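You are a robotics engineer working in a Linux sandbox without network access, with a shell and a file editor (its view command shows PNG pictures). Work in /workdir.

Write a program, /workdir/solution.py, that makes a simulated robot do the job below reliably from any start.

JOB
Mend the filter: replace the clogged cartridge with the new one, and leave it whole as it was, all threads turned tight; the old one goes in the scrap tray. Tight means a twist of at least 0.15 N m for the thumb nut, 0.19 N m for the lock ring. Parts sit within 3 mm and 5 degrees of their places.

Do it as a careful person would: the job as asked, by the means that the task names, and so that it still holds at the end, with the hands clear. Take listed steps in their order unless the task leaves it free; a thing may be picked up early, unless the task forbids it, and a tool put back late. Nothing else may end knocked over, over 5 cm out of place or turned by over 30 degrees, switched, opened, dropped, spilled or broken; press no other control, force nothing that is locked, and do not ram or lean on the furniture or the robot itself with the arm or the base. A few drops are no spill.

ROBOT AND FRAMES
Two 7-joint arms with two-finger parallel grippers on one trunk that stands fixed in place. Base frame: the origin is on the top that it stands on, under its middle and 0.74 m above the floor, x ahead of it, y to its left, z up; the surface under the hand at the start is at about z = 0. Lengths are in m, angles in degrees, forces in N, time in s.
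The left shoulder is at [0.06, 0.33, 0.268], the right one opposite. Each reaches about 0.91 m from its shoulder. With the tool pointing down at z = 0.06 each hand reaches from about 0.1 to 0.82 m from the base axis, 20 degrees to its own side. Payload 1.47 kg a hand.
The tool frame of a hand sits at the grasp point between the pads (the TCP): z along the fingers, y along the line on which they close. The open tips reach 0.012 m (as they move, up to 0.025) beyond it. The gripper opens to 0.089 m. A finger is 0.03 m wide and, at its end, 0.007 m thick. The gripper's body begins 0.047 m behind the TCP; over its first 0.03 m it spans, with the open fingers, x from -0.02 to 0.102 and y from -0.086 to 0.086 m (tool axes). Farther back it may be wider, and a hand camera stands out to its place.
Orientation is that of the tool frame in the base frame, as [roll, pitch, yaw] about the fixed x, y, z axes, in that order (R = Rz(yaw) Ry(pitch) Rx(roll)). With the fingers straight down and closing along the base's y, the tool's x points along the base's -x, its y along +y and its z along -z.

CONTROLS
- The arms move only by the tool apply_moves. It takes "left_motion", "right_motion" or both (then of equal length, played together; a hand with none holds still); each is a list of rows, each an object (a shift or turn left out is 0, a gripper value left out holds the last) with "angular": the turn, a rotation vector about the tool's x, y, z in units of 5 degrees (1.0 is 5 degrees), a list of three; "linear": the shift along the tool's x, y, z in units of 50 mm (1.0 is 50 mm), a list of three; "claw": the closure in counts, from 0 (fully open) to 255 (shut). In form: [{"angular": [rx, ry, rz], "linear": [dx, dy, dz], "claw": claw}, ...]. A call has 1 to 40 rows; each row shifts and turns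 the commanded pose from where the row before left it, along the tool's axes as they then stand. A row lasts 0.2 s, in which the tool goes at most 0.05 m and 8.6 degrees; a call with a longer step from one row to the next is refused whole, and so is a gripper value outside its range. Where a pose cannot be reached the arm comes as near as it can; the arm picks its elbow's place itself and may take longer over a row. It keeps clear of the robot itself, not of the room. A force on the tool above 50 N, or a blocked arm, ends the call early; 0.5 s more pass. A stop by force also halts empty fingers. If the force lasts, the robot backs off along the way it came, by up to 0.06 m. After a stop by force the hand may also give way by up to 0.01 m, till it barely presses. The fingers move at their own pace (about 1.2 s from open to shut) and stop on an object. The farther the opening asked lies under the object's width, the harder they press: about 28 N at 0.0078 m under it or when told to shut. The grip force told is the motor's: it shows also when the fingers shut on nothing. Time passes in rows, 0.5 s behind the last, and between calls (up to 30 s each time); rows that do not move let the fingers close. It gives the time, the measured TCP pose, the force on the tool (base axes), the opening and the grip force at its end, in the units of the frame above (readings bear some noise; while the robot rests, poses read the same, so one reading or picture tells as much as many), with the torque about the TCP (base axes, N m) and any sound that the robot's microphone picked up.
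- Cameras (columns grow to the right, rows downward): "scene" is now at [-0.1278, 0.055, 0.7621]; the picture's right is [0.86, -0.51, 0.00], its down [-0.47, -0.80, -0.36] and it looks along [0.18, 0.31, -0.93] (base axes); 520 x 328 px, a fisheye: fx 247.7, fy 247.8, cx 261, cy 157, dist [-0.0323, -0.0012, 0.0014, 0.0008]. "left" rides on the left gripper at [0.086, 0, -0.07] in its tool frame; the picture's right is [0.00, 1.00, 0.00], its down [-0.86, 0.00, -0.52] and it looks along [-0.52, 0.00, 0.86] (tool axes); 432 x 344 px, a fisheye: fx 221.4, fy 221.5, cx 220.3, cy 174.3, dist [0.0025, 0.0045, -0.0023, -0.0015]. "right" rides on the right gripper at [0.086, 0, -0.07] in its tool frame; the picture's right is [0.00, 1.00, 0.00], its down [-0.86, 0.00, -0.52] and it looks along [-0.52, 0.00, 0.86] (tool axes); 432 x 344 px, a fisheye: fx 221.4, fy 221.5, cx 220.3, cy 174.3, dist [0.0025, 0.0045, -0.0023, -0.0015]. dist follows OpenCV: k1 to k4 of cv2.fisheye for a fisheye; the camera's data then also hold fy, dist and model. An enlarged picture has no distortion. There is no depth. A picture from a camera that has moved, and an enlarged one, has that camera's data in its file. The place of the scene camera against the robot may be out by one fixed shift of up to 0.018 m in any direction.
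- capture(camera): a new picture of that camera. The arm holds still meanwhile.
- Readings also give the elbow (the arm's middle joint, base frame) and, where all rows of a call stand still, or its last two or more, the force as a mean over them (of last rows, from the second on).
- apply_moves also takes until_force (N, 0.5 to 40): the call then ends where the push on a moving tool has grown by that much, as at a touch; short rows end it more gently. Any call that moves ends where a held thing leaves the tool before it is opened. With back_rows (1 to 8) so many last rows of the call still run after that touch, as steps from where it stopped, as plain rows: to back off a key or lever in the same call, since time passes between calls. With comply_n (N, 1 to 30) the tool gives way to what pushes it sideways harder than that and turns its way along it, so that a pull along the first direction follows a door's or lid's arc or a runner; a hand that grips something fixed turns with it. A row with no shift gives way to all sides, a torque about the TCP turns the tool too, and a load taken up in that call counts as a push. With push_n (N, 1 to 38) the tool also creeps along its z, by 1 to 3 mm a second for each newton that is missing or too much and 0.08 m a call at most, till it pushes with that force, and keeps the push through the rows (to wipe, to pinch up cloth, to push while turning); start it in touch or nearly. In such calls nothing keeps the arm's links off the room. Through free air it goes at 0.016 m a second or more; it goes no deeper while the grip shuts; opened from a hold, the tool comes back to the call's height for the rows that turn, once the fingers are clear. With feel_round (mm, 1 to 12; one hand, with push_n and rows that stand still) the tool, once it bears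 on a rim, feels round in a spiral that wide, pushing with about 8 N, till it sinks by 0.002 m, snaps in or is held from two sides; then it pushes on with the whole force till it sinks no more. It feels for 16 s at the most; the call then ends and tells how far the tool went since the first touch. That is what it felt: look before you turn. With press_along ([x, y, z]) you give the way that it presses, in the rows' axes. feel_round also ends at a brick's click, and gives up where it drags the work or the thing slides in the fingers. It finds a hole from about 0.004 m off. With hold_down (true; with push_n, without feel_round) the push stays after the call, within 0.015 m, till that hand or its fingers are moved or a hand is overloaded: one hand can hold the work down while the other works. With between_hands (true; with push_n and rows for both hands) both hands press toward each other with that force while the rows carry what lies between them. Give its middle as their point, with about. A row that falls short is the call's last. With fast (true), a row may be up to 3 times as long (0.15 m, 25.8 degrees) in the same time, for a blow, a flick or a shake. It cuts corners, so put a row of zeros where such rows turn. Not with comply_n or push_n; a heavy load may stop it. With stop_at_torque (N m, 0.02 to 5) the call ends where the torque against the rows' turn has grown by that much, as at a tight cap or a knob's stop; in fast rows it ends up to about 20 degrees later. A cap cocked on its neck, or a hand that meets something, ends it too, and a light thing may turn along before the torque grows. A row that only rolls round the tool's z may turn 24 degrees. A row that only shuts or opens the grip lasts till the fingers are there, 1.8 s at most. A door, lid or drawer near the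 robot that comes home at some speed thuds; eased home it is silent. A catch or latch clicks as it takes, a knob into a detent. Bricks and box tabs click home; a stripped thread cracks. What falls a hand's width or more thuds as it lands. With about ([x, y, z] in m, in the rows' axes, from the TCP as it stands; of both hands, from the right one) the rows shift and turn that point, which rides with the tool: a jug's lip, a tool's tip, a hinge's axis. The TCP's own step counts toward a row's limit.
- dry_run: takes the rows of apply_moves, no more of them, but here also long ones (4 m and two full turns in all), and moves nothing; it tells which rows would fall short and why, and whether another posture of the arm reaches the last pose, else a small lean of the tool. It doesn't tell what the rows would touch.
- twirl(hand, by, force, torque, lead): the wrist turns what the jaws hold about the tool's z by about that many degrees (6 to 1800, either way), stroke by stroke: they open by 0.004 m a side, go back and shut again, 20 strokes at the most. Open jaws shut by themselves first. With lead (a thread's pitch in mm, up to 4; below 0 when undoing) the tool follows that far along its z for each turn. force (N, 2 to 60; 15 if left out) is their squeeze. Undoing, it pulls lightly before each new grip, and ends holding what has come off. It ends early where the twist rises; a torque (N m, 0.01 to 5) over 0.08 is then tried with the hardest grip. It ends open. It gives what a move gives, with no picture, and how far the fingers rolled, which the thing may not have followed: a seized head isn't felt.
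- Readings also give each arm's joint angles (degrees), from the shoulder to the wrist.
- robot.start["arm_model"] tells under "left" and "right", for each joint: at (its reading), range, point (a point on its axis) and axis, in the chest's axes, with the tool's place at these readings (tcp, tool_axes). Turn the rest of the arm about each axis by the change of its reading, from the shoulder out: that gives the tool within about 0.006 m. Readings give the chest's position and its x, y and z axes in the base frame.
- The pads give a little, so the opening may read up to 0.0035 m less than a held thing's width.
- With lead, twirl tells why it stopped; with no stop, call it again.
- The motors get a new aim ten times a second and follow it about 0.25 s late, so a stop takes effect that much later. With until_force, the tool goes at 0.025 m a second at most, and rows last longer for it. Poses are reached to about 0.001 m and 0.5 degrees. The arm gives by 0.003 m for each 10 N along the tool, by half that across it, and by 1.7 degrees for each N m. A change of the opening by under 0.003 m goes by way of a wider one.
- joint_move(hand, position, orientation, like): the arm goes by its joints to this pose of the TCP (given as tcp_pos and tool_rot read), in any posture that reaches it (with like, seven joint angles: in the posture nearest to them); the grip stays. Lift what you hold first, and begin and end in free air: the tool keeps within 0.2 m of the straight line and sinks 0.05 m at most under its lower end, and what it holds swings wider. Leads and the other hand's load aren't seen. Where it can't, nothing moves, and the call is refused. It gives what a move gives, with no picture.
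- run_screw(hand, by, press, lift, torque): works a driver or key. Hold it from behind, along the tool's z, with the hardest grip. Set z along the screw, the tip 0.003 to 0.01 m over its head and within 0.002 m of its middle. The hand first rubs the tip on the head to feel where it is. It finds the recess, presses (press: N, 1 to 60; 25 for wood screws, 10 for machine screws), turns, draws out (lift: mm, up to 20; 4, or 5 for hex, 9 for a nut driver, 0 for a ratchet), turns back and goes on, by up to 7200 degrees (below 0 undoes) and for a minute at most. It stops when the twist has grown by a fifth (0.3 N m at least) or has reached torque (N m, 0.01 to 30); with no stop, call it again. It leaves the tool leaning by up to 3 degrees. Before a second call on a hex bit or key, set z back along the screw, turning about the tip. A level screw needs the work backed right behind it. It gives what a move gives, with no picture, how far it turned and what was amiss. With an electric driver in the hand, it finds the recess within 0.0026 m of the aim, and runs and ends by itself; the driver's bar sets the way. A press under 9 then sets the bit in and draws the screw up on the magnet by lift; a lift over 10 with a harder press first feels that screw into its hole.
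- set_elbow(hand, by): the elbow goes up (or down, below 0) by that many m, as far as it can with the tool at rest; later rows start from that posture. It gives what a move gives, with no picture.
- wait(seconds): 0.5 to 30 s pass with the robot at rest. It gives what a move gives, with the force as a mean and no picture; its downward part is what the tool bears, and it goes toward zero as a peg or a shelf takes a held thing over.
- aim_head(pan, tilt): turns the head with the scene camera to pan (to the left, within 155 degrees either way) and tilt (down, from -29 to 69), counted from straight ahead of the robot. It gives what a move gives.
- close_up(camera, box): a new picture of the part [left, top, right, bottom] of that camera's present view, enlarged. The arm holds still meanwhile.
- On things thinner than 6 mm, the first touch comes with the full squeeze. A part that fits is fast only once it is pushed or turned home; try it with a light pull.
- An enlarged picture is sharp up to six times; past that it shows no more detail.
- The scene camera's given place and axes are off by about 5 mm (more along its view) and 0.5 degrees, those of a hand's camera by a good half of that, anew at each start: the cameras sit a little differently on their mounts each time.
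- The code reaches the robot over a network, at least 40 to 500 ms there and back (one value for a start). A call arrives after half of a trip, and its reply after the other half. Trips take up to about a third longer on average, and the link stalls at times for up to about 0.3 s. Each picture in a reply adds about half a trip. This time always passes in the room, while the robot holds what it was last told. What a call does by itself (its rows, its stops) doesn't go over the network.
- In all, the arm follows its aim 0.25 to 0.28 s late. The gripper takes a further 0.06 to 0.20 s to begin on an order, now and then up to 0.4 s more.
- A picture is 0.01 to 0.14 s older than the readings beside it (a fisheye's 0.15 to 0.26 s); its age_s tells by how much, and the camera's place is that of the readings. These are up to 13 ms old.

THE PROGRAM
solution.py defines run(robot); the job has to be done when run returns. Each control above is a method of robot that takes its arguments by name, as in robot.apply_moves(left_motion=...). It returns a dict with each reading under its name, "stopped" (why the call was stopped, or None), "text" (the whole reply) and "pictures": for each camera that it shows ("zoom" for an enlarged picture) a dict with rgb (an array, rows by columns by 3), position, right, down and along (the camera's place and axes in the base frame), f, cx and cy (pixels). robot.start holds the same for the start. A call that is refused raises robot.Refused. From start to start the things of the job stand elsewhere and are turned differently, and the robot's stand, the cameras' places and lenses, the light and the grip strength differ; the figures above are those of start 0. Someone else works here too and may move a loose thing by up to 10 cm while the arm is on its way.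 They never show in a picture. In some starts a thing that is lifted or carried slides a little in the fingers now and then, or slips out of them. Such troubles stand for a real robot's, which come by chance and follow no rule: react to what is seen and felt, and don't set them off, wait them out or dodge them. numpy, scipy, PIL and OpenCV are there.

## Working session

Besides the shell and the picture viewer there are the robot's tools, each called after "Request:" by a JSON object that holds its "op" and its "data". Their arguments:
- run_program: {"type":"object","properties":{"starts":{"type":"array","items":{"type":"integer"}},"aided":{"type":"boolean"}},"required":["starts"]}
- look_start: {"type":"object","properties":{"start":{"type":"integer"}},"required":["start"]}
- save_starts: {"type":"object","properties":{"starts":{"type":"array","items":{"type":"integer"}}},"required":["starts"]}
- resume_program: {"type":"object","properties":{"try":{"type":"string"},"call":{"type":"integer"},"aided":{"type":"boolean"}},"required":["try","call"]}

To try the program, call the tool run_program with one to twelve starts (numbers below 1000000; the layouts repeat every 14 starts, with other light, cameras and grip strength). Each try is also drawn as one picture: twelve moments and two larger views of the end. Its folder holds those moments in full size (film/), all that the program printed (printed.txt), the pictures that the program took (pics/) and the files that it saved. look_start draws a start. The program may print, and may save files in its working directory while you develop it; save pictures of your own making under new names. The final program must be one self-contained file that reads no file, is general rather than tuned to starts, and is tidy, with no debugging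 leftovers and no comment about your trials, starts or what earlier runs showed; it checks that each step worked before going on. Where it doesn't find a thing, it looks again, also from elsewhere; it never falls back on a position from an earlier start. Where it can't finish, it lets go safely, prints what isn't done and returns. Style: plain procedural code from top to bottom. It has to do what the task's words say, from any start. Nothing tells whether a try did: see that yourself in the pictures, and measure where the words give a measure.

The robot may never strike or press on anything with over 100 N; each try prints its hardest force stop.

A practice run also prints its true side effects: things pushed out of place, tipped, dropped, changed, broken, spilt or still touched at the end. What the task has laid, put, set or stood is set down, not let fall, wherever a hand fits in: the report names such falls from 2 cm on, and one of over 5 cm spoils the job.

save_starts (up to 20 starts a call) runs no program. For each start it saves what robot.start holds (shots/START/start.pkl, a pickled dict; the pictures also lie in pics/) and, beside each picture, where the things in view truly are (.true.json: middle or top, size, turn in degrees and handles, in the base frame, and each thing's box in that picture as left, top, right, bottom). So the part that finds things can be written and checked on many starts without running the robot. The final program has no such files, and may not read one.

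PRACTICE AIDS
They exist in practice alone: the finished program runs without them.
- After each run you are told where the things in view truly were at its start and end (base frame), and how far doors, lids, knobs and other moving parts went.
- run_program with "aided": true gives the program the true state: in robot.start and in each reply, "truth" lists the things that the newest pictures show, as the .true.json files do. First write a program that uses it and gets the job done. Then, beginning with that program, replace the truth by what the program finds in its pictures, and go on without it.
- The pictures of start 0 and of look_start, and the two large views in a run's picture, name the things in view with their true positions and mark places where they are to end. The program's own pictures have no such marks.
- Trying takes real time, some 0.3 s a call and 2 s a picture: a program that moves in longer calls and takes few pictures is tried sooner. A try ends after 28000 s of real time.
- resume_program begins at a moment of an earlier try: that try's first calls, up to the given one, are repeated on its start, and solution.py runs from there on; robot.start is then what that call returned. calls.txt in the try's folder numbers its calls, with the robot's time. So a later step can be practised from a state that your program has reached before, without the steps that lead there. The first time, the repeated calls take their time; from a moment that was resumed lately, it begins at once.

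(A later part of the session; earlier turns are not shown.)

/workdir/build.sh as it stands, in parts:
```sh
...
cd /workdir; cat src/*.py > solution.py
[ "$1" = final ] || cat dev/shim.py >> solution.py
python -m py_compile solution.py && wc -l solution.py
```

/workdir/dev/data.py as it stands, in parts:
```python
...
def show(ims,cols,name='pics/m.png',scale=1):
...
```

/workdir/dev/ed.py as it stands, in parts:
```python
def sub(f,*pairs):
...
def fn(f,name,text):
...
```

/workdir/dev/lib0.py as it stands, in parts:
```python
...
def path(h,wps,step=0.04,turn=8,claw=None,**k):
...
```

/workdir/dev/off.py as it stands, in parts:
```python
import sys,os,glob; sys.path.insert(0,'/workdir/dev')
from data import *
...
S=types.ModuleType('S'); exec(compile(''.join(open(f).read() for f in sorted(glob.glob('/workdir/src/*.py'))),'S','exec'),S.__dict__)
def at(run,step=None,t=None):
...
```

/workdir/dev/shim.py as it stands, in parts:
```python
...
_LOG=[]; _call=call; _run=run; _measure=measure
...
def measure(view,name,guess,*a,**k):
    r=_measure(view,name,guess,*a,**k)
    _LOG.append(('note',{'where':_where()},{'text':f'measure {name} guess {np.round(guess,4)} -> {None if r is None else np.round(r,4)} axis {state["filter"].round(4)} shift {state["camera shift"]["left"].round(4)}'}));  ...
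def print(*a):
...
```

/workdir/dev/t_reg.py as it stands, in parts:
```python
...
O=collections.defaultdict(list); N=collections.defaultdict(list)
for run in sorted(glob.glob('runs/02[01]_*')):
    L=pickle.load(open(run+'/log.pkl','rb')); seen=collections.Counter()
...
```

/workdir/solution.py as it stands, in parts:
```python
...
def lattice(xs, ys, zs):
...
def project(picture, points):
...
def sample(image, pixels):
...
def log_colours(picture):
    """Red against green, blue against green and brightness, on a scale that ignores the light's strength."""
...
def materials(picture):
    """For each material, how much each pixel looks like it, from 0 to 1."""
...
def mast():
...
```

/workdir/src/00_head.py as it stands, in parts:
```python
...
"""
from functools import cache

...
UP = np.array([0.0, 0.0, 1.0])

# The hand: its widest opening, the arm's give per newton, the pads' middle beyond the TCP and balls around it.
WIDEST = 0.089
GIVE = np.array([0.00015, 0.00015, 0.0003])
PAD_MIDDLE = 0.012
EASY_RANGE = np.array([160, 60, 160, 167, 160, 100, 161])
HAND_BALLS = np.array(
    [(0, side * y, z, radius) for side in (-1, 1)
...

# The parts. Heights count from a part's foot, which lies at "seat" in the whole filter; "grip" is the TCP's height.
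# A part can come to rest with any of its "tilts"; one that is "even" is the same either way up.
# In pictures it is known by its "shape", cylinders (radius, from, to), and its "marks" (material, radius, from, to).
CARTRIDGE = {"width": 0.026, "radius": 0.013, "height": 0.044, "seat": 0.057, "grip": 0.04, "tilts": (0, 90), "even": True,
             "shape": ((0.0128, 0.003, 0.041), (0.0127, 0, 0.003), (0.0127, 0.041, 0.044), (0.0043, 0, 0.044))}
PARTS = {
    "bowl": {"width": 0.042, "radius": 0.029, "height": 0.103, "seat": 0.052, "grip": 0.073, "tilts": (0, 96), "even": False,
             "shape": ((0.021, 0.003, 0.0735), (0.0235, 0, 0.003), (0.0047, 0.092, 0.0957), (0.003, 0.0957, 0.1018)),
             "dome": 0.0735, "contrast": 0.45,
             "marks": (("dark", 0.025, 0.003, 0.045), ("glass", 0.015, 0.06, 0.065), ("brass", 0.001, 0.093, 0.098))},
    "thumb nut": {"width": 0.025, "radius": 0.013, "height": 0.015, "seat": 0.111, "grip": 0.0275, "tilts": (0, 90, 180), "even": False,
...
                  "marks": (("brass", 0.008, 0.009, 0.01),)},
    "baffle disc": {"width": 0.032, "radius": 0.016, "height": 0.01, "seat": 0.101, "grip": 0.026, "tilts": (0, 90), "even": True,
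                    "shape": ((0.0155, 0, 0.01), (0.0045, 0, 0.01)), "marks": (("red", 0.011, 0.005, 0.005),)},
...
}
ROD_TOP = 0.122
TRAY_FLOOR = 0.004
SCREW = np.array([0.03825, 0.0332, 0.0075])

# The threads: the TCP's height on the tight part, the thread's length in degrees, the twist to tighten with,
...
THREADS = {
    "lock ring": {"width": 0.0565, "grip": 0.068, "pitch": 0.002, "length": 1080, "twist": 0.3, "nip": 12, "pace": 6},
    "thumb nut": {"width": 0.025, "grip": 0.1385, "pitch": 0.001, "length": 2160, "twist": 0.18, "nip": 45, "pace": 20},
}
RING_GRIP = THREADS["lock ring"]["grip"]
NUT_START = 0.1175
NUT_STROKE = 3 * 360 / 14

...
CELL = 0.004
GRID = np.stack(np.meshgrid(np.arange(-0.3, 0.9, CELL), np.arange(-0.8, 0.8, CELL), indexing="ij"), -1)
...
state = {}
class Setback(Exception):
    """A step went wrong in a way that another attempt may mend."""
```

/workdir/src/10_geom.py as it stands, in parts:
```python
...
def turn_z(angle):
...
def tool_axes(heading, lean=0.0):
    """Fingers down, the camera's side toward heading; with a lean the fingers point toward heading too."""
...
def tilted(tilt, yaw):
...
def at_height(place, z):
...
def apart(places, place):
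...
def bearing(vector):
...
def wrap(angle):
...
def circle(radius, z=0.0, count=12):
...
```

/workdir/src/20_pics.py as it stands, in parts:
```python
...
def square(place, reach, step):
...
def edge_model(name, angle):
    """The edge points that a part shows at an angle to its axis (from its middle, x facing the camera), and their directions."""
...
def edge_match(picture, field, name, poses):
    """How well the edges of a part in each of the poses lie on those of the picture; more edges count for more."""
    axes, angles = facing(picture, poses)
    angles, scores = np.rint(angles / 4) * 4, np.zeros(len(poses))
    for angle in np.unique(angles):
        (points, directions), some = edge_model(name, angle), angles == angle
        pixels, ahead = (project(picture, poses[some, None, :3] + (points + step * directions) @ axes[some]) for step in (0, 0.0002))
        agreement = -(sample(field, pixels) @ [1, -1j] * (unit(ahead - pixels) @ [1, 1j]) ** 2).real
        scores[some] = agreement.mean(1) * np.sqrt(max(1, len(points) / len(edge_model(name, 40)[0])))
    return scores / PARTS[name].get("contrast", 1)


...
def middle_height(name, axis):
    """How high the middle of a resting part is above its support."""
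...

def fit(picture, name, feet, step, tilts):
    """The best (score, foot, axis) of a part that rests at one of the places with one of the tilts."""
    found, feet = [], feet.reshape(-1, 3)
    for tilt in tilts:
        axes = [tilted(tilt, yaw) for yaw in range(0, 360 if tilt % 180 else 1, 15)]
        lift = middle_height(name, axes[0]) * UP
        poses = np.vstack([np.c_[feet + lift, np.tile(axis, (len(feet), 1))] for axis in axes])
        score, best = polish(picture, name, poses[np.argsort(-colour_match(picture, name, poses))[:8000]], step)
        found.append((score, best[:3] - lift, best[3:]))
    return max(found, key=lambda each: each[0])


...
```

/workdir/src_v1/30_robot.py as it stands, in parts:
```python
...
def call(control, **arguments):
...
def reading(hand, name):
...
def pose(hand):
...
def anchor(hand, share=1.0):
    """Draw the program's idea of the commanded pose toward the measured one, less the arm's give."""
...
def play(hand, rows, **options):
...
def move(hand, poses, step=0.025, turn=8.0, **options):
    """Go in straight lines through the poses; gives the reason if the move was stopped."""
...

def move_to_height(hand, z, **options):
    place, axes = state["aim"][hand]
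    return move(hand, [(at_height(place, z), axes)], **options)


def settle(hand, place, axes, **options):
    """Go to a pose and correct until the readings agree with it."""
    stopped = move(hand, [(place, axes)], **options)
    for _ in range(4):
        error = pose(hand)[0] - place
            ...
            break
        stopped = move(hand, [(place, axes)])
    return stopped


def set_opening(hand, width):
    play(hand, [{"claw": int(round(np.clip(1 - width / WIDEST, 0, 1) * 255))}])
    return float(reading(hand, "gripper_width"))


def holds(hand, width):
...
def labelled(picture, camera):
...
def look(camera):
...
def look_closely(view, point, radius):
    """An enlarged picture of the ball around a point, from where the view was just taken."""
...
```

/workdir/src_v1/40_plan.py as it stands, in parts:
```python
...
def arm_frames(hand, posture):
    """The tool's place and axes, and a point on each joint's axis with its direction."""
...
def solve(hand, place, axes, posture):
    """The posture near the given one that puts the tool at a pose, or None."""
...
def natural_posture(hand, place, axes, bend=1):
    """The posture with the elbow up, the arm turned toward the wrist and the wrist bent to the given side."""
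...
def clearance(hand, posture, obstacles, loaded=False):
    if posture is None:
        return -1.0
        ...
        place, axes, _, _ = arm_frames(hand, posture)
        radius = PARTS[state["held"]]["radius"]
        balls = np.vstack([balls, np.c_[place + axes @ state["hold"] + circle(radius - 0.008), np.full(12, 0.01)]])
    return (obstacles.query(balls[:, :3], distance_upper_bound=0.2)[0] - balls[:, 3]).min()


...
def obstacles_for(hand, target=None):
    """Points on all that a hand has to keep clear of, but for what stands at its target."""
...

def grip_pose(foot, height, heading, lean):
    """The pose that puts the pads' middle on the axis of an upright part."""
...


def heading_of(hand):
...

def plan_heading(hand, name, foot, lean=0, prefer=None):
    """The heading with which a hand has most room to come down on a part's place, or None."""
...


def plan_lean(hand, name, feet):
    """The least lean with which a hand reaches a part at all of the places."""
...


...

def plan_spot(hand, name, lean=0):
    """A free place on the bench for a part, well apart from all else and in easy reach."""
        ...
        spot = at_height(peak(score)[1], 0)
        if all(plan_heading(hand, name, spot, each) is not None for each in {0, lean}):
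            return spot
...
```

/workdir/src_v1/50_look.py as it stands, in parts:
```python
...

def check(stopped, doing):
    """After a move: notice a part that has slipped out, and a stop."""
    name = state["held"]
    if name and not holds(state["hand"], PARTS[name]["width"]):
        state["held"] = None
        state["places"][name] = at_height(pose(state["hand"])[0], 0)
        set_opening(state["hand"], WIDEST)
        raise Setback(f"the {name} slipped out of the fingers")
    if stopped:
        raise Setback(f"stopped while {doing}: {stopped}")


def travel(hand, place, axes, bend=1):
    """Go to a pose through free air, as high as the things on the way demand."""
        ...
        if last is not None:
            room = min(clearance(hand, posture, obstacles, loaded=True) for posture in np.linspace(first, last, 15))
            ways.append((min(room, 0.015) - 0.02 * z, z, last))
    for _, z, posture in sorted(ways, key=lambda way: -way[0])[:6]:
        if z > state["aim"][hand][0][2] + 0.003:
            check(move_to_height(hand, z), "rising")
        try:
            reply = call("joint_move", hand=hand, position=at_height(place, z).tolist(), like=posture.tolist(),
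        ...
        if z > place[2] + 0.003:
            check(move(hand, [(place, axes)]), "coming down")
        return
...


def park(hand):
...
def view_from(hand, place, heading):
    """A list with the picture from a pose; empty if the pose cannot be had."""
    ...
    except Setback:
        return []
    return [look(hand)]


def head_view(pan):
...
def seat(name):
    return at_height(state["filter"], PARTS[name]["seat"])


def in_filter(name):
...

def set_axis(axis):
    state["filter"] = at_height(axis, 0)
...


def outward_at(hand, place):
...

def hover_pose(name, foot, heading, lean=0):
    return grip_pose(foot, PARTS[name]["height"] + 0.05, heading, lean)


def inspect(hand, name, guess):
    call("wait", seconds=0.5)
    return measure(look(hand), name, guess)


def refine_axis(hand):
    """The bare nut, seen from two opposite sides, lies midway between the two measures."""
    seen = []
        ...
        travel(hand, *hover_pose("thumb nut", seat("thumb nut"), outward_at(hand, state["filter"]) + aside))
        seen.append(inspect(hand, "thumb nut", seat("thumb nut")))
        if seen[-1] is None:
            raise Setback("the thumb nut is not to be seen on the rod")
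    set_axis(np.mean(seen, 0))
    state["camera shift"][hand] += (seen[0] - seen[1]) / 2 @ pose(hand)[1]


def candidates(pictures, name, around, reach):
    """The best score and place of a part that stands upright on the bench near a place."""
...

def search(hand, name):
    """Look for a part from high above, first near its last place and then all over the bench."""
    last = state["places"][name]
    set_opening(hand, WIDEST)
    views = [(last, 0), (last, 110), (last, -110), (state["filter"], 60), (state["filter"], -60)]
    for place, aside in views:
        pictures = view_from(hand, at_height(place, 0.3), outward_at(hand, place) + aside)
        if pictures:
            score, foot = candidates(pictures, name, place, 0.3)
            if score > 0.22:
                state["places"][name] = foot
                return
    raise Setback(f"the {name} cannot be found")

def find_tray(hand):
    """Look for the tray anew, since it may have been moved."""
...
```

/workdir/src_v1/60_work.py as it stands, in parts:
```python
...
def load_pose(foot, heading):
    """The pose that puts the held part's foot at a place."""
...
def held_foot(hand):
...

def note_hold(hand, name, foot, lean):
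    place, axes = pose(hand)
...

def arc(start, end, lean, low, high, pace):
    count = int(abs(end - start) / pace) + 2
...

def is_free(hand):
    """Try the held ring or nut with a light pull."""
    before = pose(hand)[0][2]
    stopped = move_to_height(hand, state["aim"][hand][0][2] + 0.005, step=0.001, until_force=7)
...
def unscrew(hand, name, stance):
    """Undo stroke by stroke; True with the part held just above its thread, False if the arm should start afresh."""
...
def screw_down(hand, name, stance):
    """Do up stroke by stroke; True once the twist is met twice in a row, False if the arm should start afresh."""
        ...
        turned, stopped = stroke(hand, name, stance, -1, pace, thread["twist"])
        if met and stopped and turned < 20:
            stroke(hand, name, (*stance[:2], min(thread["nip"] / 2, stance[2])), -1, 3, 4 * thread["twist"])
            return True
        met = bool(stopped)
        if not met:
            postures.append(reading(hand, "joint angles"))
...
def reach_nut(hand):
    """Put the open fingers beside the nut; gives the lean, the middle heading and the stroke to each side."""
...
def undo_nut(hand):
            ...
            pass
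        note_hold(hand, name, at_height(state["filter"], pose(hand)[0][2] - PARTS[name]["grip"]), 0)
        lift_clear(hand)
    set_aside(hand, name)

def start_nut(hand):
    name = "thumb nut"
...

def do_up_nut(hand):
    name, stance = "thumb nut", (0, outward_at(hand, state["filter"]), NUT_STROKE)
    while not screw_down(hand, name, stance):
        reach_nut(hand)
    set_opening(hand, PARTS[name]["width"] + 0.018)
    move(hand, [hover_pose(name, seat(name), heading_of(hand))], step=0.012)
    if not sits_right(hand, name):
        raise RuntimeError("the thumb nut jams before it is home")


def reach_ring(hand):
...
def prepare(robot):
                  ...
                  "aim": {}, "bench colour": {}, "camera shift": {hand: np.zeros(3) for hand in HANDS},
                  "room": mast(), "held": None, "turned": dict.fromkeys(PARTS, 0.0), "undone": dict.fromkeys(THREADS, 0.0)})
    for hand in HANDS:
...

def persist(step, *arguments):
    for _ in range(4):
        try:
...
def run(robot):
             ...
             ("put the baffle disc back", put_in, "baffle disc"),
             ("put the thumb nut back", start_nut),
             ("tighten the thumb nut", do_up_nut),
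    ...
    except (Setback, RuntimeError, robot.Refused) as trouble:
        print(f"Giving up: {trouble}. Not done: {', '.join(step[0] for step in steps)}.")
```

```bash
cd /workdir && cat > /tmp/edit1.py <<'E'
import sys; sys.path.insert(0,'/workdir/dev')
from ed import *
s=open('src/00_head.py').read()
a=s.index('# The parts.'); b=s.index('ROD_TOP')
s=s[:a]+'''# The parts. Heights count from a part's foot, which lies at "seat" in the whole filter; "grip" is the TCP's height.
# In pictures a part is known by its "shape", cylinders (radius, from, to), and its "marks" (material, radius, from, to).
# "tilts" are the ways it can come to rest, each with how clearly its edges then show. An "even" part has no upside down.
CARTRIDGE = {"width": 0.026, "radius": 0.013, "height": 0.044, "seat": 0.057, "grip": 0.04,
             "shape": ((0.0128, 0.003, 0.041), (0.0127, 0, 0.003), (0.0127, 0.041, 0.044), (0.0043, 0, 0.044)),
             "tilts": {0: 0.72, 90: 0.62}, "even": True}
PARTS = {
    "bowl": {"width": 0.042, "radius": 0.029, "height": 0.103, "seat": 0.052, "grip": 0.073,
             "shape": ((0.021, 0.015, 0.0735), (0.0047, 0.092, 0.0957), (0.003, 0.0957, 0.1018)), "dome": 0.0735,
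             "marks": (("dark", 0.025, 0.003, 0.045), ("glass", 0.015, 0.06, 0.065), ("brass", 0.001, 0.093, 0.098)),
             "tilts": {0: 0.55, 96: 0.26}, "even": False},
    "thumb nut": {"width": 0.025, "radius": 0.013, "height": 0.015, "seat": 0.111, "grip": 0.0275,
                  "shape": ((0.012, 0.0046, 0.0146), (0.0067, 0, 0.0046), (0.0032, 0, 0.015)),
                  "marks": (("brass", 0.008, 0.009, 0.01),), "tilts": {0: 0.75, 90: 0.66, 180: 0.62}, "even": False},
    "baffle disc": {"width": 0.032, "radius": 0.016, "height": 0.01, "seat": 0.101, "grip": 0.026,
                    "shape": ((0.0155, 0, 0.01), (0.0045, 0, 0.01)),
                    "marks": (("red", 0.011, 0.005, 0.005),), "tilts": {0: 0.75, 90: 0.7}, "even": True},
    "old cartridge": dict(CARTRIDGE, marks=(("brown", 0.007, 0.007, 0.037), ("dark", 0.009, 0.002, 0.042))),
    "new cartridge": dict(CARTRIDGE, marks=(("paper", 0.007, 0.007, 0.037), ("dark", 0.009, 0.002, 0.042))),
}
SEEN, SURE = 0.55, 0.8
'''+s[b:]
s=s.replace('NUT_START = 0.1175\n','')
s=s.replace('''
# The parts. H''','''
# The leans that a grip from above may have, the lean from which a fallen part is tipped up,
# and how far a part may slide down in the fingers and still be held.
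LEANS = (0, -15, -25, -35, 15, 30, 45)
TIP_LEAN = -30
SLIDE = 0.025

# The parts. H''')
open('src/00_head.py','w').write(s)
sub('20_pics.py',
('''; more edges count for more."""''','."""'),
('''agreement.mean(1) * np.sqrt(max(1, len(points) / len(edge_model(name, 40)[0])))
    return scores / PARTS[name].get("contrast", 1)''','''agreement.mean(1)
    return scores'''),
('''def fit(picture, name, feet, step, tilts):
    """The best (score, foot, axis) of a part that rests at one of the places with one of the tilts."""
    found, feet = [], feet.reshape(-1, 3)
    for tilt in tilts:
''','''def fit(picture, name, feet, step):
    """The best (score, foot, axis) of a part that rests at one of the places; a plain sight of it scores about 1."""
    found, feet = [], feet.reshape(-1, 3)
    for tilt, usual in PARTS[name]["tilts"].items():
'''),('found.append((score, best','found.append((score / usual, best'))
fn('20_pics.py','measure','''
def measure(view, name, guess):
    """The (score, foot, axis) of a part near the guess, from an enlarged picture."""
    height = PARTS[name]["height"]
    picture = look_closely(view, guess + 0.45 * height * UP, 0.02 + height / 2)
    return fit(picture, name, square(guess, max(0.01, height / 7), 0.001), 0.001)
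''')

sub('40_plan.py',
('''        radius = PARTS[state["held"]]["radius"]
        balls = np.vstack([balls, np.c_[place + axes @ state["hold"] + circle(radius - 0.008), np.full(12, 0.01)]])
''','''        rim = place + axes @ state["hold"] + circle(PARTS[state["held"]]["radius"] - 0.008, 0.01 - SLIDE)
        balls = np.vstack([balls, np.c_[rim, np.full(len(rim), 0.01)]])
'''),
('''if all(plan_heading(hand, name, spot, each) is not None for each in {0, lean}):''',
 '''if all(plan_heading(hand, name, spot, each) is not None for each in {0, lean, TIP_LEAN * fallen(name)}):'''),
('def plan_spot(hand, name, lean=0):','def plan_spot(hand, name, lean):'))
fn('40_plan.py','grip_pose','''
def room_on_way(hand, first, last, obstacles):
    """The least clearance on a move by the joints, less a margin where the tool strays from the straight line."""
    postures = np.linspace(first, last, 21)
    places = np.array([arm_frames(hand, posture)[0] for posture in postures])
    strays = np.linalg.norm(places - np.linspace(places[0], places[-1], len(places)), axis=1)
    return min(clearance(hand, posture, obstacles, loaded=True) - 0.4 * stray for posture, stray in zip(postures, strays))


def fallen(name):
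    return state["axes"][name][2] < 0.9


def grip_pose(name, foot, heading, lean, height=None):
    """The pose that puts the pads' middle over a part's foot, with the fingertips just clear of its support."""
    axes = tool_axes(heading, lean)
    if height is None:
        height = PAD_MIDDLE + middle_height(name, state["axes"][name]) if fallen(name) else PARTS[name]["grip"]
    least = 0.0018 + abs(axes[2]) @ [0.015, 0, PAD_MIDDLE]
    return foot + max(height - PAD_MIDDLE, least) * UP - PAD_MIDDLE * axes[:, 2], axes


def hover_pose(name, foot, heading, lean=0):
    return grip_pose(name, foot, heading, lean, max(PARTS[name]["height"], PARTS[name]["width"] * fallen(name)) + 0.05)
''')
fn('40_plan.py','plan_heading','''
def plan_heading(hand, name, foot, lean=0, prefer=None, step=15, margin=0.0):
    """The heading with which a hand has most room to come down on a part's place and sees it, or None."""
    obstacles = obstacles_for(hand, foot)
    prefer = heading_of(hand) if prefer is None else prefer
    choices = []
    for change in wrap(np.arange(0, 360, step)):
        place, axes = grip_pose(name, foot, prefer + change, lean)
        above = natural_posture(hand, place + 0.1 * UP, axes)
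        if above is not None and abs(above[6]) < 135 and abs(above[4]) < 40 + max(lean, 0):
            room = min(clearance(hand, solve(hand, place + rise * UP, axes, above), obstacles) for rise in (0, 0.03, 0.06, 0.1, 0.2))
            camera = hover_pose(name, foot, prefer + change, lean)[0] + axes @ HAND_CAMERA
            hidden = obstacles.query(np.linspace(foot, camera, 15)[3:])[0].min() < 0.012
            if room > margin:
                choices.append((min(room, 0.03) - 0.02 * hidden - abs(change) * 3e-5 - abs(above[4]) * 3e-4, prefer + change))
    return max(choices)[1] if choices else None
''')
sub('00_head.py',('PAD_MIDDLE = 0.012\n','PAD_MIDDLE = 0.012\nHAND_CAMERA = np.array([0.086, 0.0, -0.07])\n'),
("# The hand: its widest opening, the arm's give per newton, the pads' middle beyond the TCP and balls around it.",
 "# The hand: its widest opening, the arm's give per newton, the pads' middle beyond the TCP, the camera's place,\n# the joint angles within which the arm keeps its posture, and balls that enclose the hand."))
fn('40_plan.py','plan_lean','''
def plan_grip(hand, name, goal):
    """The heading and the lean to take a part with: if possible so that it can be tipped up or brought to the goal."""
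    part, foot, axis = PARTS[name], state["places"][name], state["axes"][name]
    lying = abs(axis[2]) < 0.5
    along = bearing(axis) if lying else None
    step = 15 if not lying else 90 if part["height"] < WIDEST else 180
    ways = [(lean, step, 0.0) for lean in LEANS[:4] if goal is not None and plan_heading(hand, name, goal, lean) is not None]
    if fallen(name) and name != "old cartridge":
        ways = [(TIP_LEAN, 15 if not lying else 180 if part["even"] else 360, 0.003)]
    for lean, step, margin in ways + [(lean, step, margin) for margin in (0.0, -0.006, -0.012) for lean in LEANS]:
        heading = plan_heading(hand, name, foot, lean, along, step, margin)
        if heading is not None:
            return heading, lean
    raise Setback(f"the hand has no room for the {name}")
''')

fn('50_look.py','check','''
def check(stopped, doing):
    """After a move: notice a part that has slipped out, and a stop."""
    name = state["held"]
    if name and not holds(state["hand"], state["width"]):
        state.update(held=None, lost=name)
        state["places"][name] = at_height(pose(state["hand"])[0], 0)
        set_opening(state["hand"], state["width"] + 0.018)
        raise Setback(f"the {name} slipped out of the fingers")
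    if stopped:
        raise Setback(f"stopped while {doing}: {stopped}")
''')
sub('50_look.py',
('''            room = min(clearance(hand, posture, obstacles, loaded=True) for posture in np.linspace(first, last, 15))
            ways.append((min(room, 0.015) - 0.02 * z, z, last))
''','''            ways.append((min(room_on_way(hand, first, last, obstacles), 0.015) - 0.02 * z, z, last))
'''),
('''            check(move_to_height(hand, z), "rising")
''','''            stopped = move_to_height(hand, z)
            check(stopped != "out of reach" and stopped, "rising")
'''),
('''    return at_height(state["filter"], PARTS[name]["seat"])
''','''    return at_height(state["filter"], PARTS[name]["seat"] + (thread_rise(name) if name in THREADS else 0))


def thread_rise(name):
    return np.clip(state["undone"][name], 0, THREADS[name]["length"]) / 360 * THREADS[name]["pitch"]
'''),
('''def set_axis(axis):''','''def in_tray(places):
    middle, yaw = state["tray"]
    return (abs((places[..., :2] - middle) @ turn_z(yaw)[:2, :2]) < [0.058, 0.043]).all(-1)


def set_axis(axis):'''))
fn('50_look.py','hover_pose','')
fn('50_look.py','inspect','''
def inspect(hand, name, guess):
    """The part's foot and axis, if the hand's camera shows it near the guess."""
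    call("wait", seconds=0.5)
    score, *seen = measure(look(hand), name, guess)
    return seen if score > SEEN else None
''')
sub('50_look.py',('''        seen.append(inspect(hand, "thumb nut", seat("thumb nut")))
        if seen[-1] is None:
            raise Setback("the thumb nut is not to be seen on the rod")
''','''        nut = inspect(hand, "thumb nut", seat("thumb nut"))
        if nut is None:
            raise Setback("the thumb nut is not to be seen on the rod")
        seen.append(nut[0])
'''))
fn('50_look.py','candidates','''
def candidates(view, name):
    """The measures of a part at its seat, if it was last seen there, and at the likeliest places in a view."""
    if apart(state["places"][name], state["filter"]) < 0.03:
        yield measure(view, name, seat(name))[0], seat(name), UP
    bench = ndimage.binary_fill_holes(ndimage.binary_dilation(state["free"], iterations=10))
    bench &= apart(GRID, view["position"]) < 0.33
    for other, foot in state["places"].items():
        bench &= (other == name) | (apart(GRID, foot) > 0.02)
    feet = np.c_[GRID[bench], TRAY_FLOOR * in_tray(GRID[bench])]
    for _ in range(3):
        score, foot, _ = fit(view, name, feet, CELL)
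        if score < 0.35:
            return
        yield measure(view, name, foot)
        feet = feet[apart(feet, foot) > 0.025]
''')
fn('50_look.py','search','''
def search(hand, name):
    """Look for a part from high above, first near its last place and then all over the bench."""
    last, best = state["places"][name], (SEEN, None, None)
    views = [(last, 0), (last, 110), (last, -110), (state["filter"], 60), (state["filter"], -60)]
    for place, aside in views + [(np.array([0.2, y, 0]), aside) for y in (-0.1, 0.1, 0.5) for aside in (-70, 70)]:
        for view in view_from(hand, at_height(place, 0.3), outward_at(hand, place) + aside):
            best = max(best, *candidates(view, name), best, key=lambda found: found[0])
        if best[0] > SURE or (best[0] > SEEN and aside < 0):
            state["places"][name], state["axes"][name], state["lost"] = *best[1:], None
            return
    raise Setback(f"the {name} cannot be found")
''')
sub('50_look.py',('best = max(best, *candidates(view, name), best, key','best = max([best, *candidates(view, name)], key'),
('''        return []
    return [look(hand)]''','''        return []
    if not state["held"]:
        set_opening(hand, WIDEST)
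    return [look(hand)]'''))
E
python /tmp/edit1.py && echo ok
```

```text
ok
```

```bash
cd /workdir && cat > /tmp/edit2.py <<'E'
import sys; sys.path.insert(0,'/workdir/dev')
from ed import *
s=open('src/60_work.py').read()
a=s.index('def note_hold('); b=s.index('def arc(')
s=s[:a]+'''def note_hold(hand, name, foot, lean, width):
    place, axes = pose(hand)
    state.update(held=name, lean=lean, width=width, hold=(foot - place) @ axes * [1, 0, 1])
    state["turned"][name] -= heading_of(hand)


def note_tipping(hand):
    """If the fallen part is held so that leaning the hand over tips it up, count it as it will then be set down."""
    name, heading = state["held"], heading_of(hand)
    ahead, aside, up = state["axes"][name] @ turn_z(heading)
    if state["lean"] > TIP_LEAN or abs(aside) > 0.5 or (ahead < -0.5 and not PARTS[name]["even"]):
        return
    middle = state["hold"] + middle_height(name, state["axes"][name]) * tool_axes(0, state["lean"])[2]
    state["lean"] += 90 if up < -0.5 else np.degrees(np.arccos(up))
    state["axes"][name] = tilted(90 if up < -0.5 else 0, heading)
    state["hold"] = middle - middle_height(name, state["axes"][name]) * tool_axes(0, state["lean"])[2]


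def approach(hand, name, goal):
    """Bring the hand over a part, following it if it has fallen or was moved; gives the heading and the lean."""
    searched = None
    for _ in range(6):
        hidden = False
        if state["lost"] == name:
            search(hand, name)
            hidden = searched is not None and apart(searched, state["places"][name]) < 0.005
            searched = state["places"][name]
        foot, axis = state["places"][name], state["axes"][name]
        heading, lean = plan_grip(hand, name, goal)
        travel(hand, *hover_pose(name, foot, heading, lean))
        set_opening(hand, grip_width(name, heading) + 0.02)
        seen = (foot, axis) if hidden else inspect(hand, name, foot)
        if seen is None:
            state["lost"] = name
        elif in_filter(name):
            return heading, lean
        else:
            state["places"][name], state["axes"][name] = seen
            agreement = abs(seen[1] @ axis) if PARTS[name]["even"] else seen[1] @ axis
            if agreement > 0.99:
                return heading, lean
    raise Setback(f"the {name} is not where it seemed to be")


def grip_width(name, heading):
    endwise = abs(state["axes"][name] @ turn_z(heading)[:, 1]) > 0.5
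    return PARTS[name]["height" if endwise else "width"]


def over_rod(name):
    """The place of a part's foot just before it goes on the rod; the ring hangs down from the bowl."""
    return at_height(state["filter"], ROD_TOP + (0.018 if name == "bowl" else 0.006))


def lift_clear(hand):
    """Draw the held part up, off the rod if it sits on it; if it resists, set it back."""
    name, (place, axes), foot = state["held"], state["aim"][hand], held_foot(hand)
    on_rod = apart(foot, state["filter"]) < 0.02
    stopped = None
    if on_rod and name == "bowl":
        # The twist rolls the ring, which the flange takes along, out of the mouth of its thread.
        stopped = move(hand, [(place + 0.003 * UP, axes), (place + 0.012 * UP, turn_z(30) @ axes)], 0.002, 2, until_force=20)
    rise = (over_rod(name)[2] if on_rod else 0.005) + SLIDE - foot[2]
    stopped = stopped or move_to_height(hand, place[2] + rise, step=0.005, until_force=15)
    check(None, "lifting")
    if stopped:
        move_to_height(hand, place[2], step=0.002, until_force=4)
        let_go(hand)
        raise Setback(f"the {name} resists being lifted")


def take(hand, name, goal=None):
    if state["held"] == name:
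        return
    heading, lean = approach(hand, name, goal)
    foot, width = state["places"][name], grip_width(name, heading)
    toward_top = at_height(state["axes"][name], 0) * PARTS[name]["height"] / 6
    if PARTS[name]["even"] or width != PARTS[name]["width"]:
        toward_top *= 0
    reach = settle if in_filter(name) else move_to
    check(reach(hand, *grip_pose(name, foot + toward_top, heading, lean), step=0.005, until_force=6), f"reaching for the {name}")
    set_opening(hand, width - 0.009)
    if not holds(hand, width):
        set_opening(hand, width + 0.02)
        raise Setback(f"the fingers did not get hold of the {name}")
    note_hold(hand, name, foot, lean, width)
    lift_clear(hand)
    if fallen(name) and name != "old cartridge":
        note_tipping(hand)


def let_go(hand):
    """Open the fingers and rise off the part."""
    name, foot, heading = state["held"], held_foot(hand), heading_of(hand)
    state["held"], state["places"][name] = None, foot
    state["turned"][name] += heading
    set_opening(hand, state["width"] + 0.018)
    check(move_to(hand, *hover_pose(name, foot, heading, state["lean"]), step=0.012), f"leaving the {name}")


def is_clear(hand, spot, ground):
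    """Whether the hand's camera shows bare ground on its side of a spot."""
    patch = spot + lattice([0.012, 0.02, 0.028], [-0.016, 0, 0.016], [0]) @ turn_z(heading_of(hand)).T
    view = look(hand)
    return sample(materials(view)[ground], project(view, patch)).mean() > 0.5


def set_down(hand, spot, ground):
    """Set the held part down by touch and see how it has come to rest."""
    name, prefer = state["held"], None
    if fallen(name) and name != "old cartridge":
        prefer = heading_of(hand) - bearing(state["axes"][name]) + plan_heading(hand, name, spot, TIP_LEAN)
    heading = plan_heading(hand, name, spot, state["lean"], prefer)
    if heading is None:
        raise Setback(f"the hand has no room to set the {name} down")
    travel(hand, *load_pose(spot + 0.065 * UP, heading))
    if not is_clear(hand, spot, ground):
        raise Setback(f"the place for the {name} is not as it was")
    touched = move_to(hand, *load_pose(spot + 0.02 * UP, heading), step=0.005, until_force=4) \\
        or move_to(hand, *load_pose(spot - 0.015 * UP, heading), step=0.002, until_force=3)
    check(None if touched else "nothing is under it", f"setting the {name} down")
    let_go(hand)
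    state["places"][name][2] = spot[2]
    seen = inspect(hand, name, state["places"][name])
    if seen is None:
        state["lost"] = name
        raise Setback(f"the {name} is not where it was set down")
    state["places"][name], state["axes"][name] = seen


def set_on_bench(hand):
    """Set the held part down on free bench; a place where that fails is not tried again."""
    spot = plan_spot(hand, state["held"], state["lean"])
    try:
        set_down(hand, spot, "bench")
    except Setback:
        state["free"][apart(GRID, spot) < 0.02] &= state["held"] is None
        raise


def set_aside(hand, name):
    """Stand a part upright on free bench; a fallen one comes up by a quarter turn at a time."""
    for _ in range(5):
        take(hand, name)
        set_on_bench(hand)
        if not fallen(name):
            return
    raise Setback(f"the {name} does not stay upright")


def fetch(hand, name, goal):
    """Take a part in a grip that suits the goal, by way of the bench if need be."""
    take(hand, name, goal)
    awkward = state["lean"] > 20 or plan_heading(hand, name, goal, state["lean"]) is None
    if name == "old cartridge":
        if awkward:
            set_on_bench(hand)
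    elif awkward or fallen(name):
        set_aside(hand, name)
    take(hand, name, goal)


def scrap_old_cartridge(hand):
    name = "old cartridge"
    find_tray(hand)
    spot = at_height(state["tray"][0], TRAY_FLOOR)
    fetch(hand, name, spot)
    set_down(hand, spot, "red")
    find_tray(hand)
    if not in_tray(state["places"][name]):
        state["lost"] = name
        raise Setback("the old cartridge is not in the tray")


def slip_on(hand, heading):
    """Lower the held part over the rod to its seat, feeling for the hole if it catches."""
    name = state["held"]
    depth = seat(name)[2]
    travel(hand, *load_pose(over_rod(name) + SLIDE * UP, heading))
    settle(hand, *load_pose(over_rod(name), heading), step=0.005, until_force=4)
    for _ in range(4):
        check(None, "lowering")
        move_to_height(hand, state["aim"][hand][0][2] + depth - 0.003 - held_foot(hand)[2], step=0.003, until_force=4)
        check(None, "lowering")
        short = held_foot(hand)[2] - depth
        if short < 0.0025 or (short < SLIDE and sits_right(hand, name)):
            return
        play(hand, [{}] * 5, push_n=8, feel_round=3, press_along=(-UP @ pose(hand)[1]).tolist())
        anchor(hand)
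    lift_clear(hand)
    set_on_bench(hand)
    raise Setback(f"the {name} does not go over the rod")


def sits_right(hand, name):
    seen = inspect(hand, name, seat(name))
    return seen is not None and apart(seen[0], state["filter"]) < 0.002 and seen[1][2] > 0.9


def put_in(hand, name):
    fetch(hand, name, seat(name))
    slip_on(hand, plan_heading(hand, name, seat(name), state["lean"], -state["turned"][name], margin=-0.01))
    let_go(hand)
    state["places"][name] = seat(name)
    if not sits_right(hand, name):
        raise Setback(f"the {name} does not sit right")


# ---------------------------------------------------------------- threads

def thread_height(name):
    return THREADS[name]["grip"] + thread_rise(name)


'''+s[b:]
open('src/60_work.py','w').write(s)
sub('30_robot.py',('''def move_to_height(hand, z, **options):
    place, axes = state["aim"][hand]
    return move(hand, [(at_height(place, z), axes)], **options)
''','''def move_to(hand, place, axes, **options):
    return move(hand, [(place, axes)], **options)


def move_to_height(hand, z, **options):
    place, axes = state["aim"][hand]
    return move_to(hand, at_height(place, z), axes, **options)
'''),('stopped = move(hand, [(place, axes)], **options)','stopped = move_to(hand, place, axes, **options)'),
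('stopped = move(hand, [(place, axes)])','stopped = move_to(hand, place, axes)'),
('''    return float(reading(hand, "gripper_width"))\n''',''))
sub('50_look.py',('check(move(hand, [(place, axes)]), "coming down")','check(move_to(hand, place, axes), "coming down")'))
sub('60_work.py',
('''is_free(hand):
            return True''','''is_free(hand):
            state["undone"][name] = thread["length"]
            return True'''),
('''        if met and stopped and turned < 20:
''','''        if met and stopped and turned < 20:
            if state["undone"][name] > 360:
                unscrew(hand, name, stance)
                raise Setback(f"the {name} jams before it is home")
'''),
(''', -1, 3, 4 * thread["twist"])
''',''', -1, 3, 4 * thread["twist"])
            state["undone"][name] = 0
'''),
('''PARTS[name]["grip"]), 0)
''','''PARTS[name]["grip"]), 0, PARTS[name]["width"])
'''),
('("put the thumb nut back", start_nut)','("put the thumb nut back", put_in, "thumb nut")'),
('''"room": mast(), "held": None, "turned"''','''"room": mast(), "held": None, "lost": None, "axes": dict.fromkeys(PARTS, UP),
                  "turned"'''),
('''def persist(step, *arguments):
    for _ in range(4):''','''def withdraw(hand):
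    """Set down what is held, on free bench or else right below, and take the hand away."""
    if state["held"]:
        with suppress(Setback, state["robot"].Refused):
            set_on_bench(hand)
    with suppress(Setback, state["robot"].Refused):
        if state["held"]:
            move_to_height(hand, 0.02, step=0.003, until_force=3)
            let_go(hand)
        set_opening(hand, reading(hand, "gripper_width") + 0.015)
        park(hand)


def persist(step, *arguments):
    for _ in range(6):'''),
('''for step in steps)}.")
''','''for step in steps)}.")
        if "hand" in state:
            withdraw(state["hand"])
'''))
fn('60_work.py','start_nut','')
fn('60_work.py','do_up_nut','''
def do_up_nut(hand):
    name = "thumb nut"
    while not screw_down(hand, name, reach_nut(hand)):
        pass
    set_opening(hand, PARTS[name]["width"] + 0.018)
    move_to(hand, *hover_pose(name, seat(name), heading_of(hand)), step=0.012)
    if not sits_right(hand, name):
        raise Setback("the thumb nut is not home")
''')
sub('00_head.py',('from functools','from contextlib import suppress\nfrom functools'))
s=open('dev/shim.py').read()
s=s.replace("{None if r is None else np.round(r,4)} axis","{np.round(r[1],4)} axis {r[0]:.2f} {r[2].round(2)}")
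s+='''
_clear=is_clear
def is_clear(hand,spot,ground):
    r=_clear(hand,spot,ground); v=labelled(_LOG[-1][2]['pictures'][hand],hand)
    patch = spot + lattice([0.012, 0.02, 0.028], [-0.016, 0, 0.016], [0]) @ turn_z(heading_of(hand)).T
    _LOG.append(('note',{'where':''},{'text':f'clear {ground} {sample(materials(v)[ground],project(v,patch)).mean():.2f} {(sample(log_colours(v),project(v,patch)).mean(0)-state["bench colour"][hand]).round(2)}'})); return r
'''
open('dev/shim.py','w').write(s)
E
python /tmp/edit2.py && ./build.sh && cat dev/t_plan.py; python -m pyflakes solution.py 2>&1 | head
```

```text
1438 solution.py
import sys,time; sys.path.insert(0,'dev')
from data import *
for f in sorted(glob.glob('src/*.py')): exec(open(f).read())
def setup(run):
    L,P,T=load(run[5:]); P=[dict(p,camera=p['cam']) for p in P if p['cam']!='zoom'][:13]
    class R: start=L[0][2]
    prepare(R)
    for n,k,r in L[:30]: state['readings'].update(r)
    learn_bench_colour(P)
    state['filter']=at_height(T['lock ring']['centre'],0); state['tray']=spot_tray(P)[1:]; state['places']={n:seat(n) for n in PARTS}; state['places']['new cartridge']=at_height(peak(cartridge_score(P))[1],0)
    map_room(P); return L,P,T
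if __name__=='__main__':
  for run in sorted(glob.glob('runs/015_*')):
    setup(run); t=time.time(); print(run[9:],[[(l*b,a,s) for l,b,a,s in plan_ring_strokes(h)][:3] for h in HANDS],round(time.time()-t,1))
python3.13: No module named pyflakes
```

```bash
cd /workdir && unset X && cat > dev/t_grip.py <<'E'
from t_fit import *
done=set()
for d in D:
    t=d['truth']; name=d['name']
    if d['kind']!='far' or not t or (d['run'],name) in done: continue
    done.add((d['run'],name)); at('022_start'+d['run'],step=list(S.PARTS).index(name)+3); st=S.state
    st.update(axes=dict.fromkeys(S.PARTS,S.UP),lost=None,held=None); t0=time.time()
    sc,foot,ax=S.fit(dict(d['pic']),name,S.square(S.at_height(t['centre'],0),.01,.001),.001); st['places'][name]=foot; st['axes'][name]=ax
    o=f"{d['run']} {name[:5]} {foot[:2].round(2)} t{t['tilt']} s{sc:.1f}"
    try:
        h,l=S.plan_grip('left',name,None); o+=f' lean {l} w{S.grip_width(name,h)}'
        if l==0 and not S.fallen(name): continue
        if l==-30: l=60+6*(name=='bowl'); st['axes'][name]=S.UP if ax[2]>-.5 else S.tilted(90,0)
        sp=S.plan_spot('left',name,l); h=S.plan_heading('left',name,sp,l); o+=f' spot {sp[:2].round(2)} J{S.natural_posture("left",*S.grip_pose(name,sp,h,l))[3:].round()}'
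    except S.Setback as e: o+=' '+str(e)[:22]
    print(o,f'{time.time()-t0:.0f}s')
for run in sorted(glob.glob('runs/02[01]_*')):
    at(run[5:],step=6); S.state.update(axes=dict.fromkeys(S.PARTS,S.UP),lost=None); n='new cartridge'
    print(run[14:],np.round(S.plan_grip('left',n,S.seat(n))),S.plan_grip('left','old cartridge',S.at_height(S.state['tray'][0],.004))[1],end=' | ')
E
python dev/t_grip.py
```

```text
15 thumb [0.16 0.14] t180 s1.1 lean -30 w0.025 spot [ 0.32 -0.15] J[ 103.   66.   69. -144.] 27s
15 old c [0.29 0.12] t180 s1.1 lean -15 w0.026 spot [0.38 0.1 ] J[131.  -5.  49. -11.] 1s
15 new c [0.33 0.27] t90 s0.8 lean -15 w0.026 spot [0.4  0.09] J[128.  -9.  47. -21.] 1s
16 bowl [0.4 0.1] t98 s0.9 lean -15 w0.042 spot [0.32 0.04] J[135. -15.  44. -33.] 1s
16 thumb [0.3  0.07] t90 s1.0 lean 0 w0.025 spot [0.3  0.03] J[147.  -0.  25. -47.] 1s
16 old c [0.22 0.03] t90 s1.1 lean 0 w0.026 spot [ 0.23 -0.02] J[147.  -0.  25. -17.] 1s
16 new c [0.41 0.06] t180 s1.0 lean -15 w0.026 spot [ 0.38 -0.02] J[112.  -1.  56.  -2.] 2s
17 old c [0.35 0.41] t90 s1.0 lean 0 w0.026 spot [0.37 0.45] J[157.  -0.  22.  34.] 1s
17 new c [0.17 0.16] t90 s1.2 lean -30 w0.026 spot [0.51 0.02] J[ 96. -58.  76. 142.] 8s
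19 bowl [0.43 0.08] t97 s0.6 lean -25 w0.042 spot [0.32 0.04] J[127. -20.  55. -27.] 1s
19 old c [0.24 0.09] t90 s1.1 lean 0 w0.026 spot [ 0.24 -0.06] J[ 138.   -0.   28. -104.] 1s
19 new c [0.08 0.01] t180 s1.0 lean -15 w0.026 spot [ 0.24 -0.06] J[123.   4.  52.  10.] 2s
20 bowl [0.31 0.22] t95 s0.6 lean -30 w0.042 spot [-0.26 -0.12] J[ 67. -46. 101. 140.] 17s
20 thumb [ 0.2  -0.09] t180 s1.2 lean -30 w0.025 there is no free place 30s
20 new c [0.39 0.14] t90 s1.2 lean 0 w0.044 spot [0.46 0.16] J[136.  -0.  28.  16.] 1s
22 new c [0.32 0.24] t90 s0.8 lean 0 w0.026 spot [0.36 0.26] J[161.  -0.  21.  43.] 1s
23 old c [0.06 0.03] t90 s0.7 lean -25 w0.026 spot [ 0.19 -0.02] J[125.  -8.  59. -11.] 1s
23 new c [ 0.24 -0.16] t90 s0.9 lean -15 w0.044 spot [ 0.22 -0.01] J[134.  -1.  47.  -3.] 1s
24 thumb [ 0.27 -0.05] t90 s0.9 lean 0 w0.015 spot [ 0.26 -0.07] J[133.   0.  30. -53.] 1s
24 old c [0.31 0.21] t90 s1.1 lean 0 w0.044 spot [0.35 0.24] J[ 163.    0.   21. -120.] 1s
24 new c [0.07 0.02] t90 s1.1 lean 30 w0.044 spot [ 0.16 -0.08] J[ 133.   42.   45. -137.] 1s
27 bowl [0.18 0.15] t96 s1.1 lean -15 w0.042 spot [0.17 0.09] J[158. -10.  41. -17.] 1s
27 thumb [0.24 0.02] t180 s1.2 lean -30 w0.025 there is no free place 35s
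27 new c [ 0.37 -0.17] t90 s0.8 lean 0 w0.026 spot [ 0.34 -0.01] J[135.  -0.  29. -90.] 1s
1 [345. -25.] -15 | 12 [-10. -15.] 0 | 5 [280. -25.] 0 | 8 [47.  0.] -15 | 0 [59.  0.] -15 | 10 [-129.    0.] -15 | 11 [-115.    0.] -15 | 13 [ -6. -15.] 0 | 2 [294. -25.] -15 | 3 [14.  0.] -15 | 4 [44.  0.] -15 | 6 [51.  0.] -15 | 7 [ -6. -25.] -15 | 9 [-51.   0.] -15 | 
```

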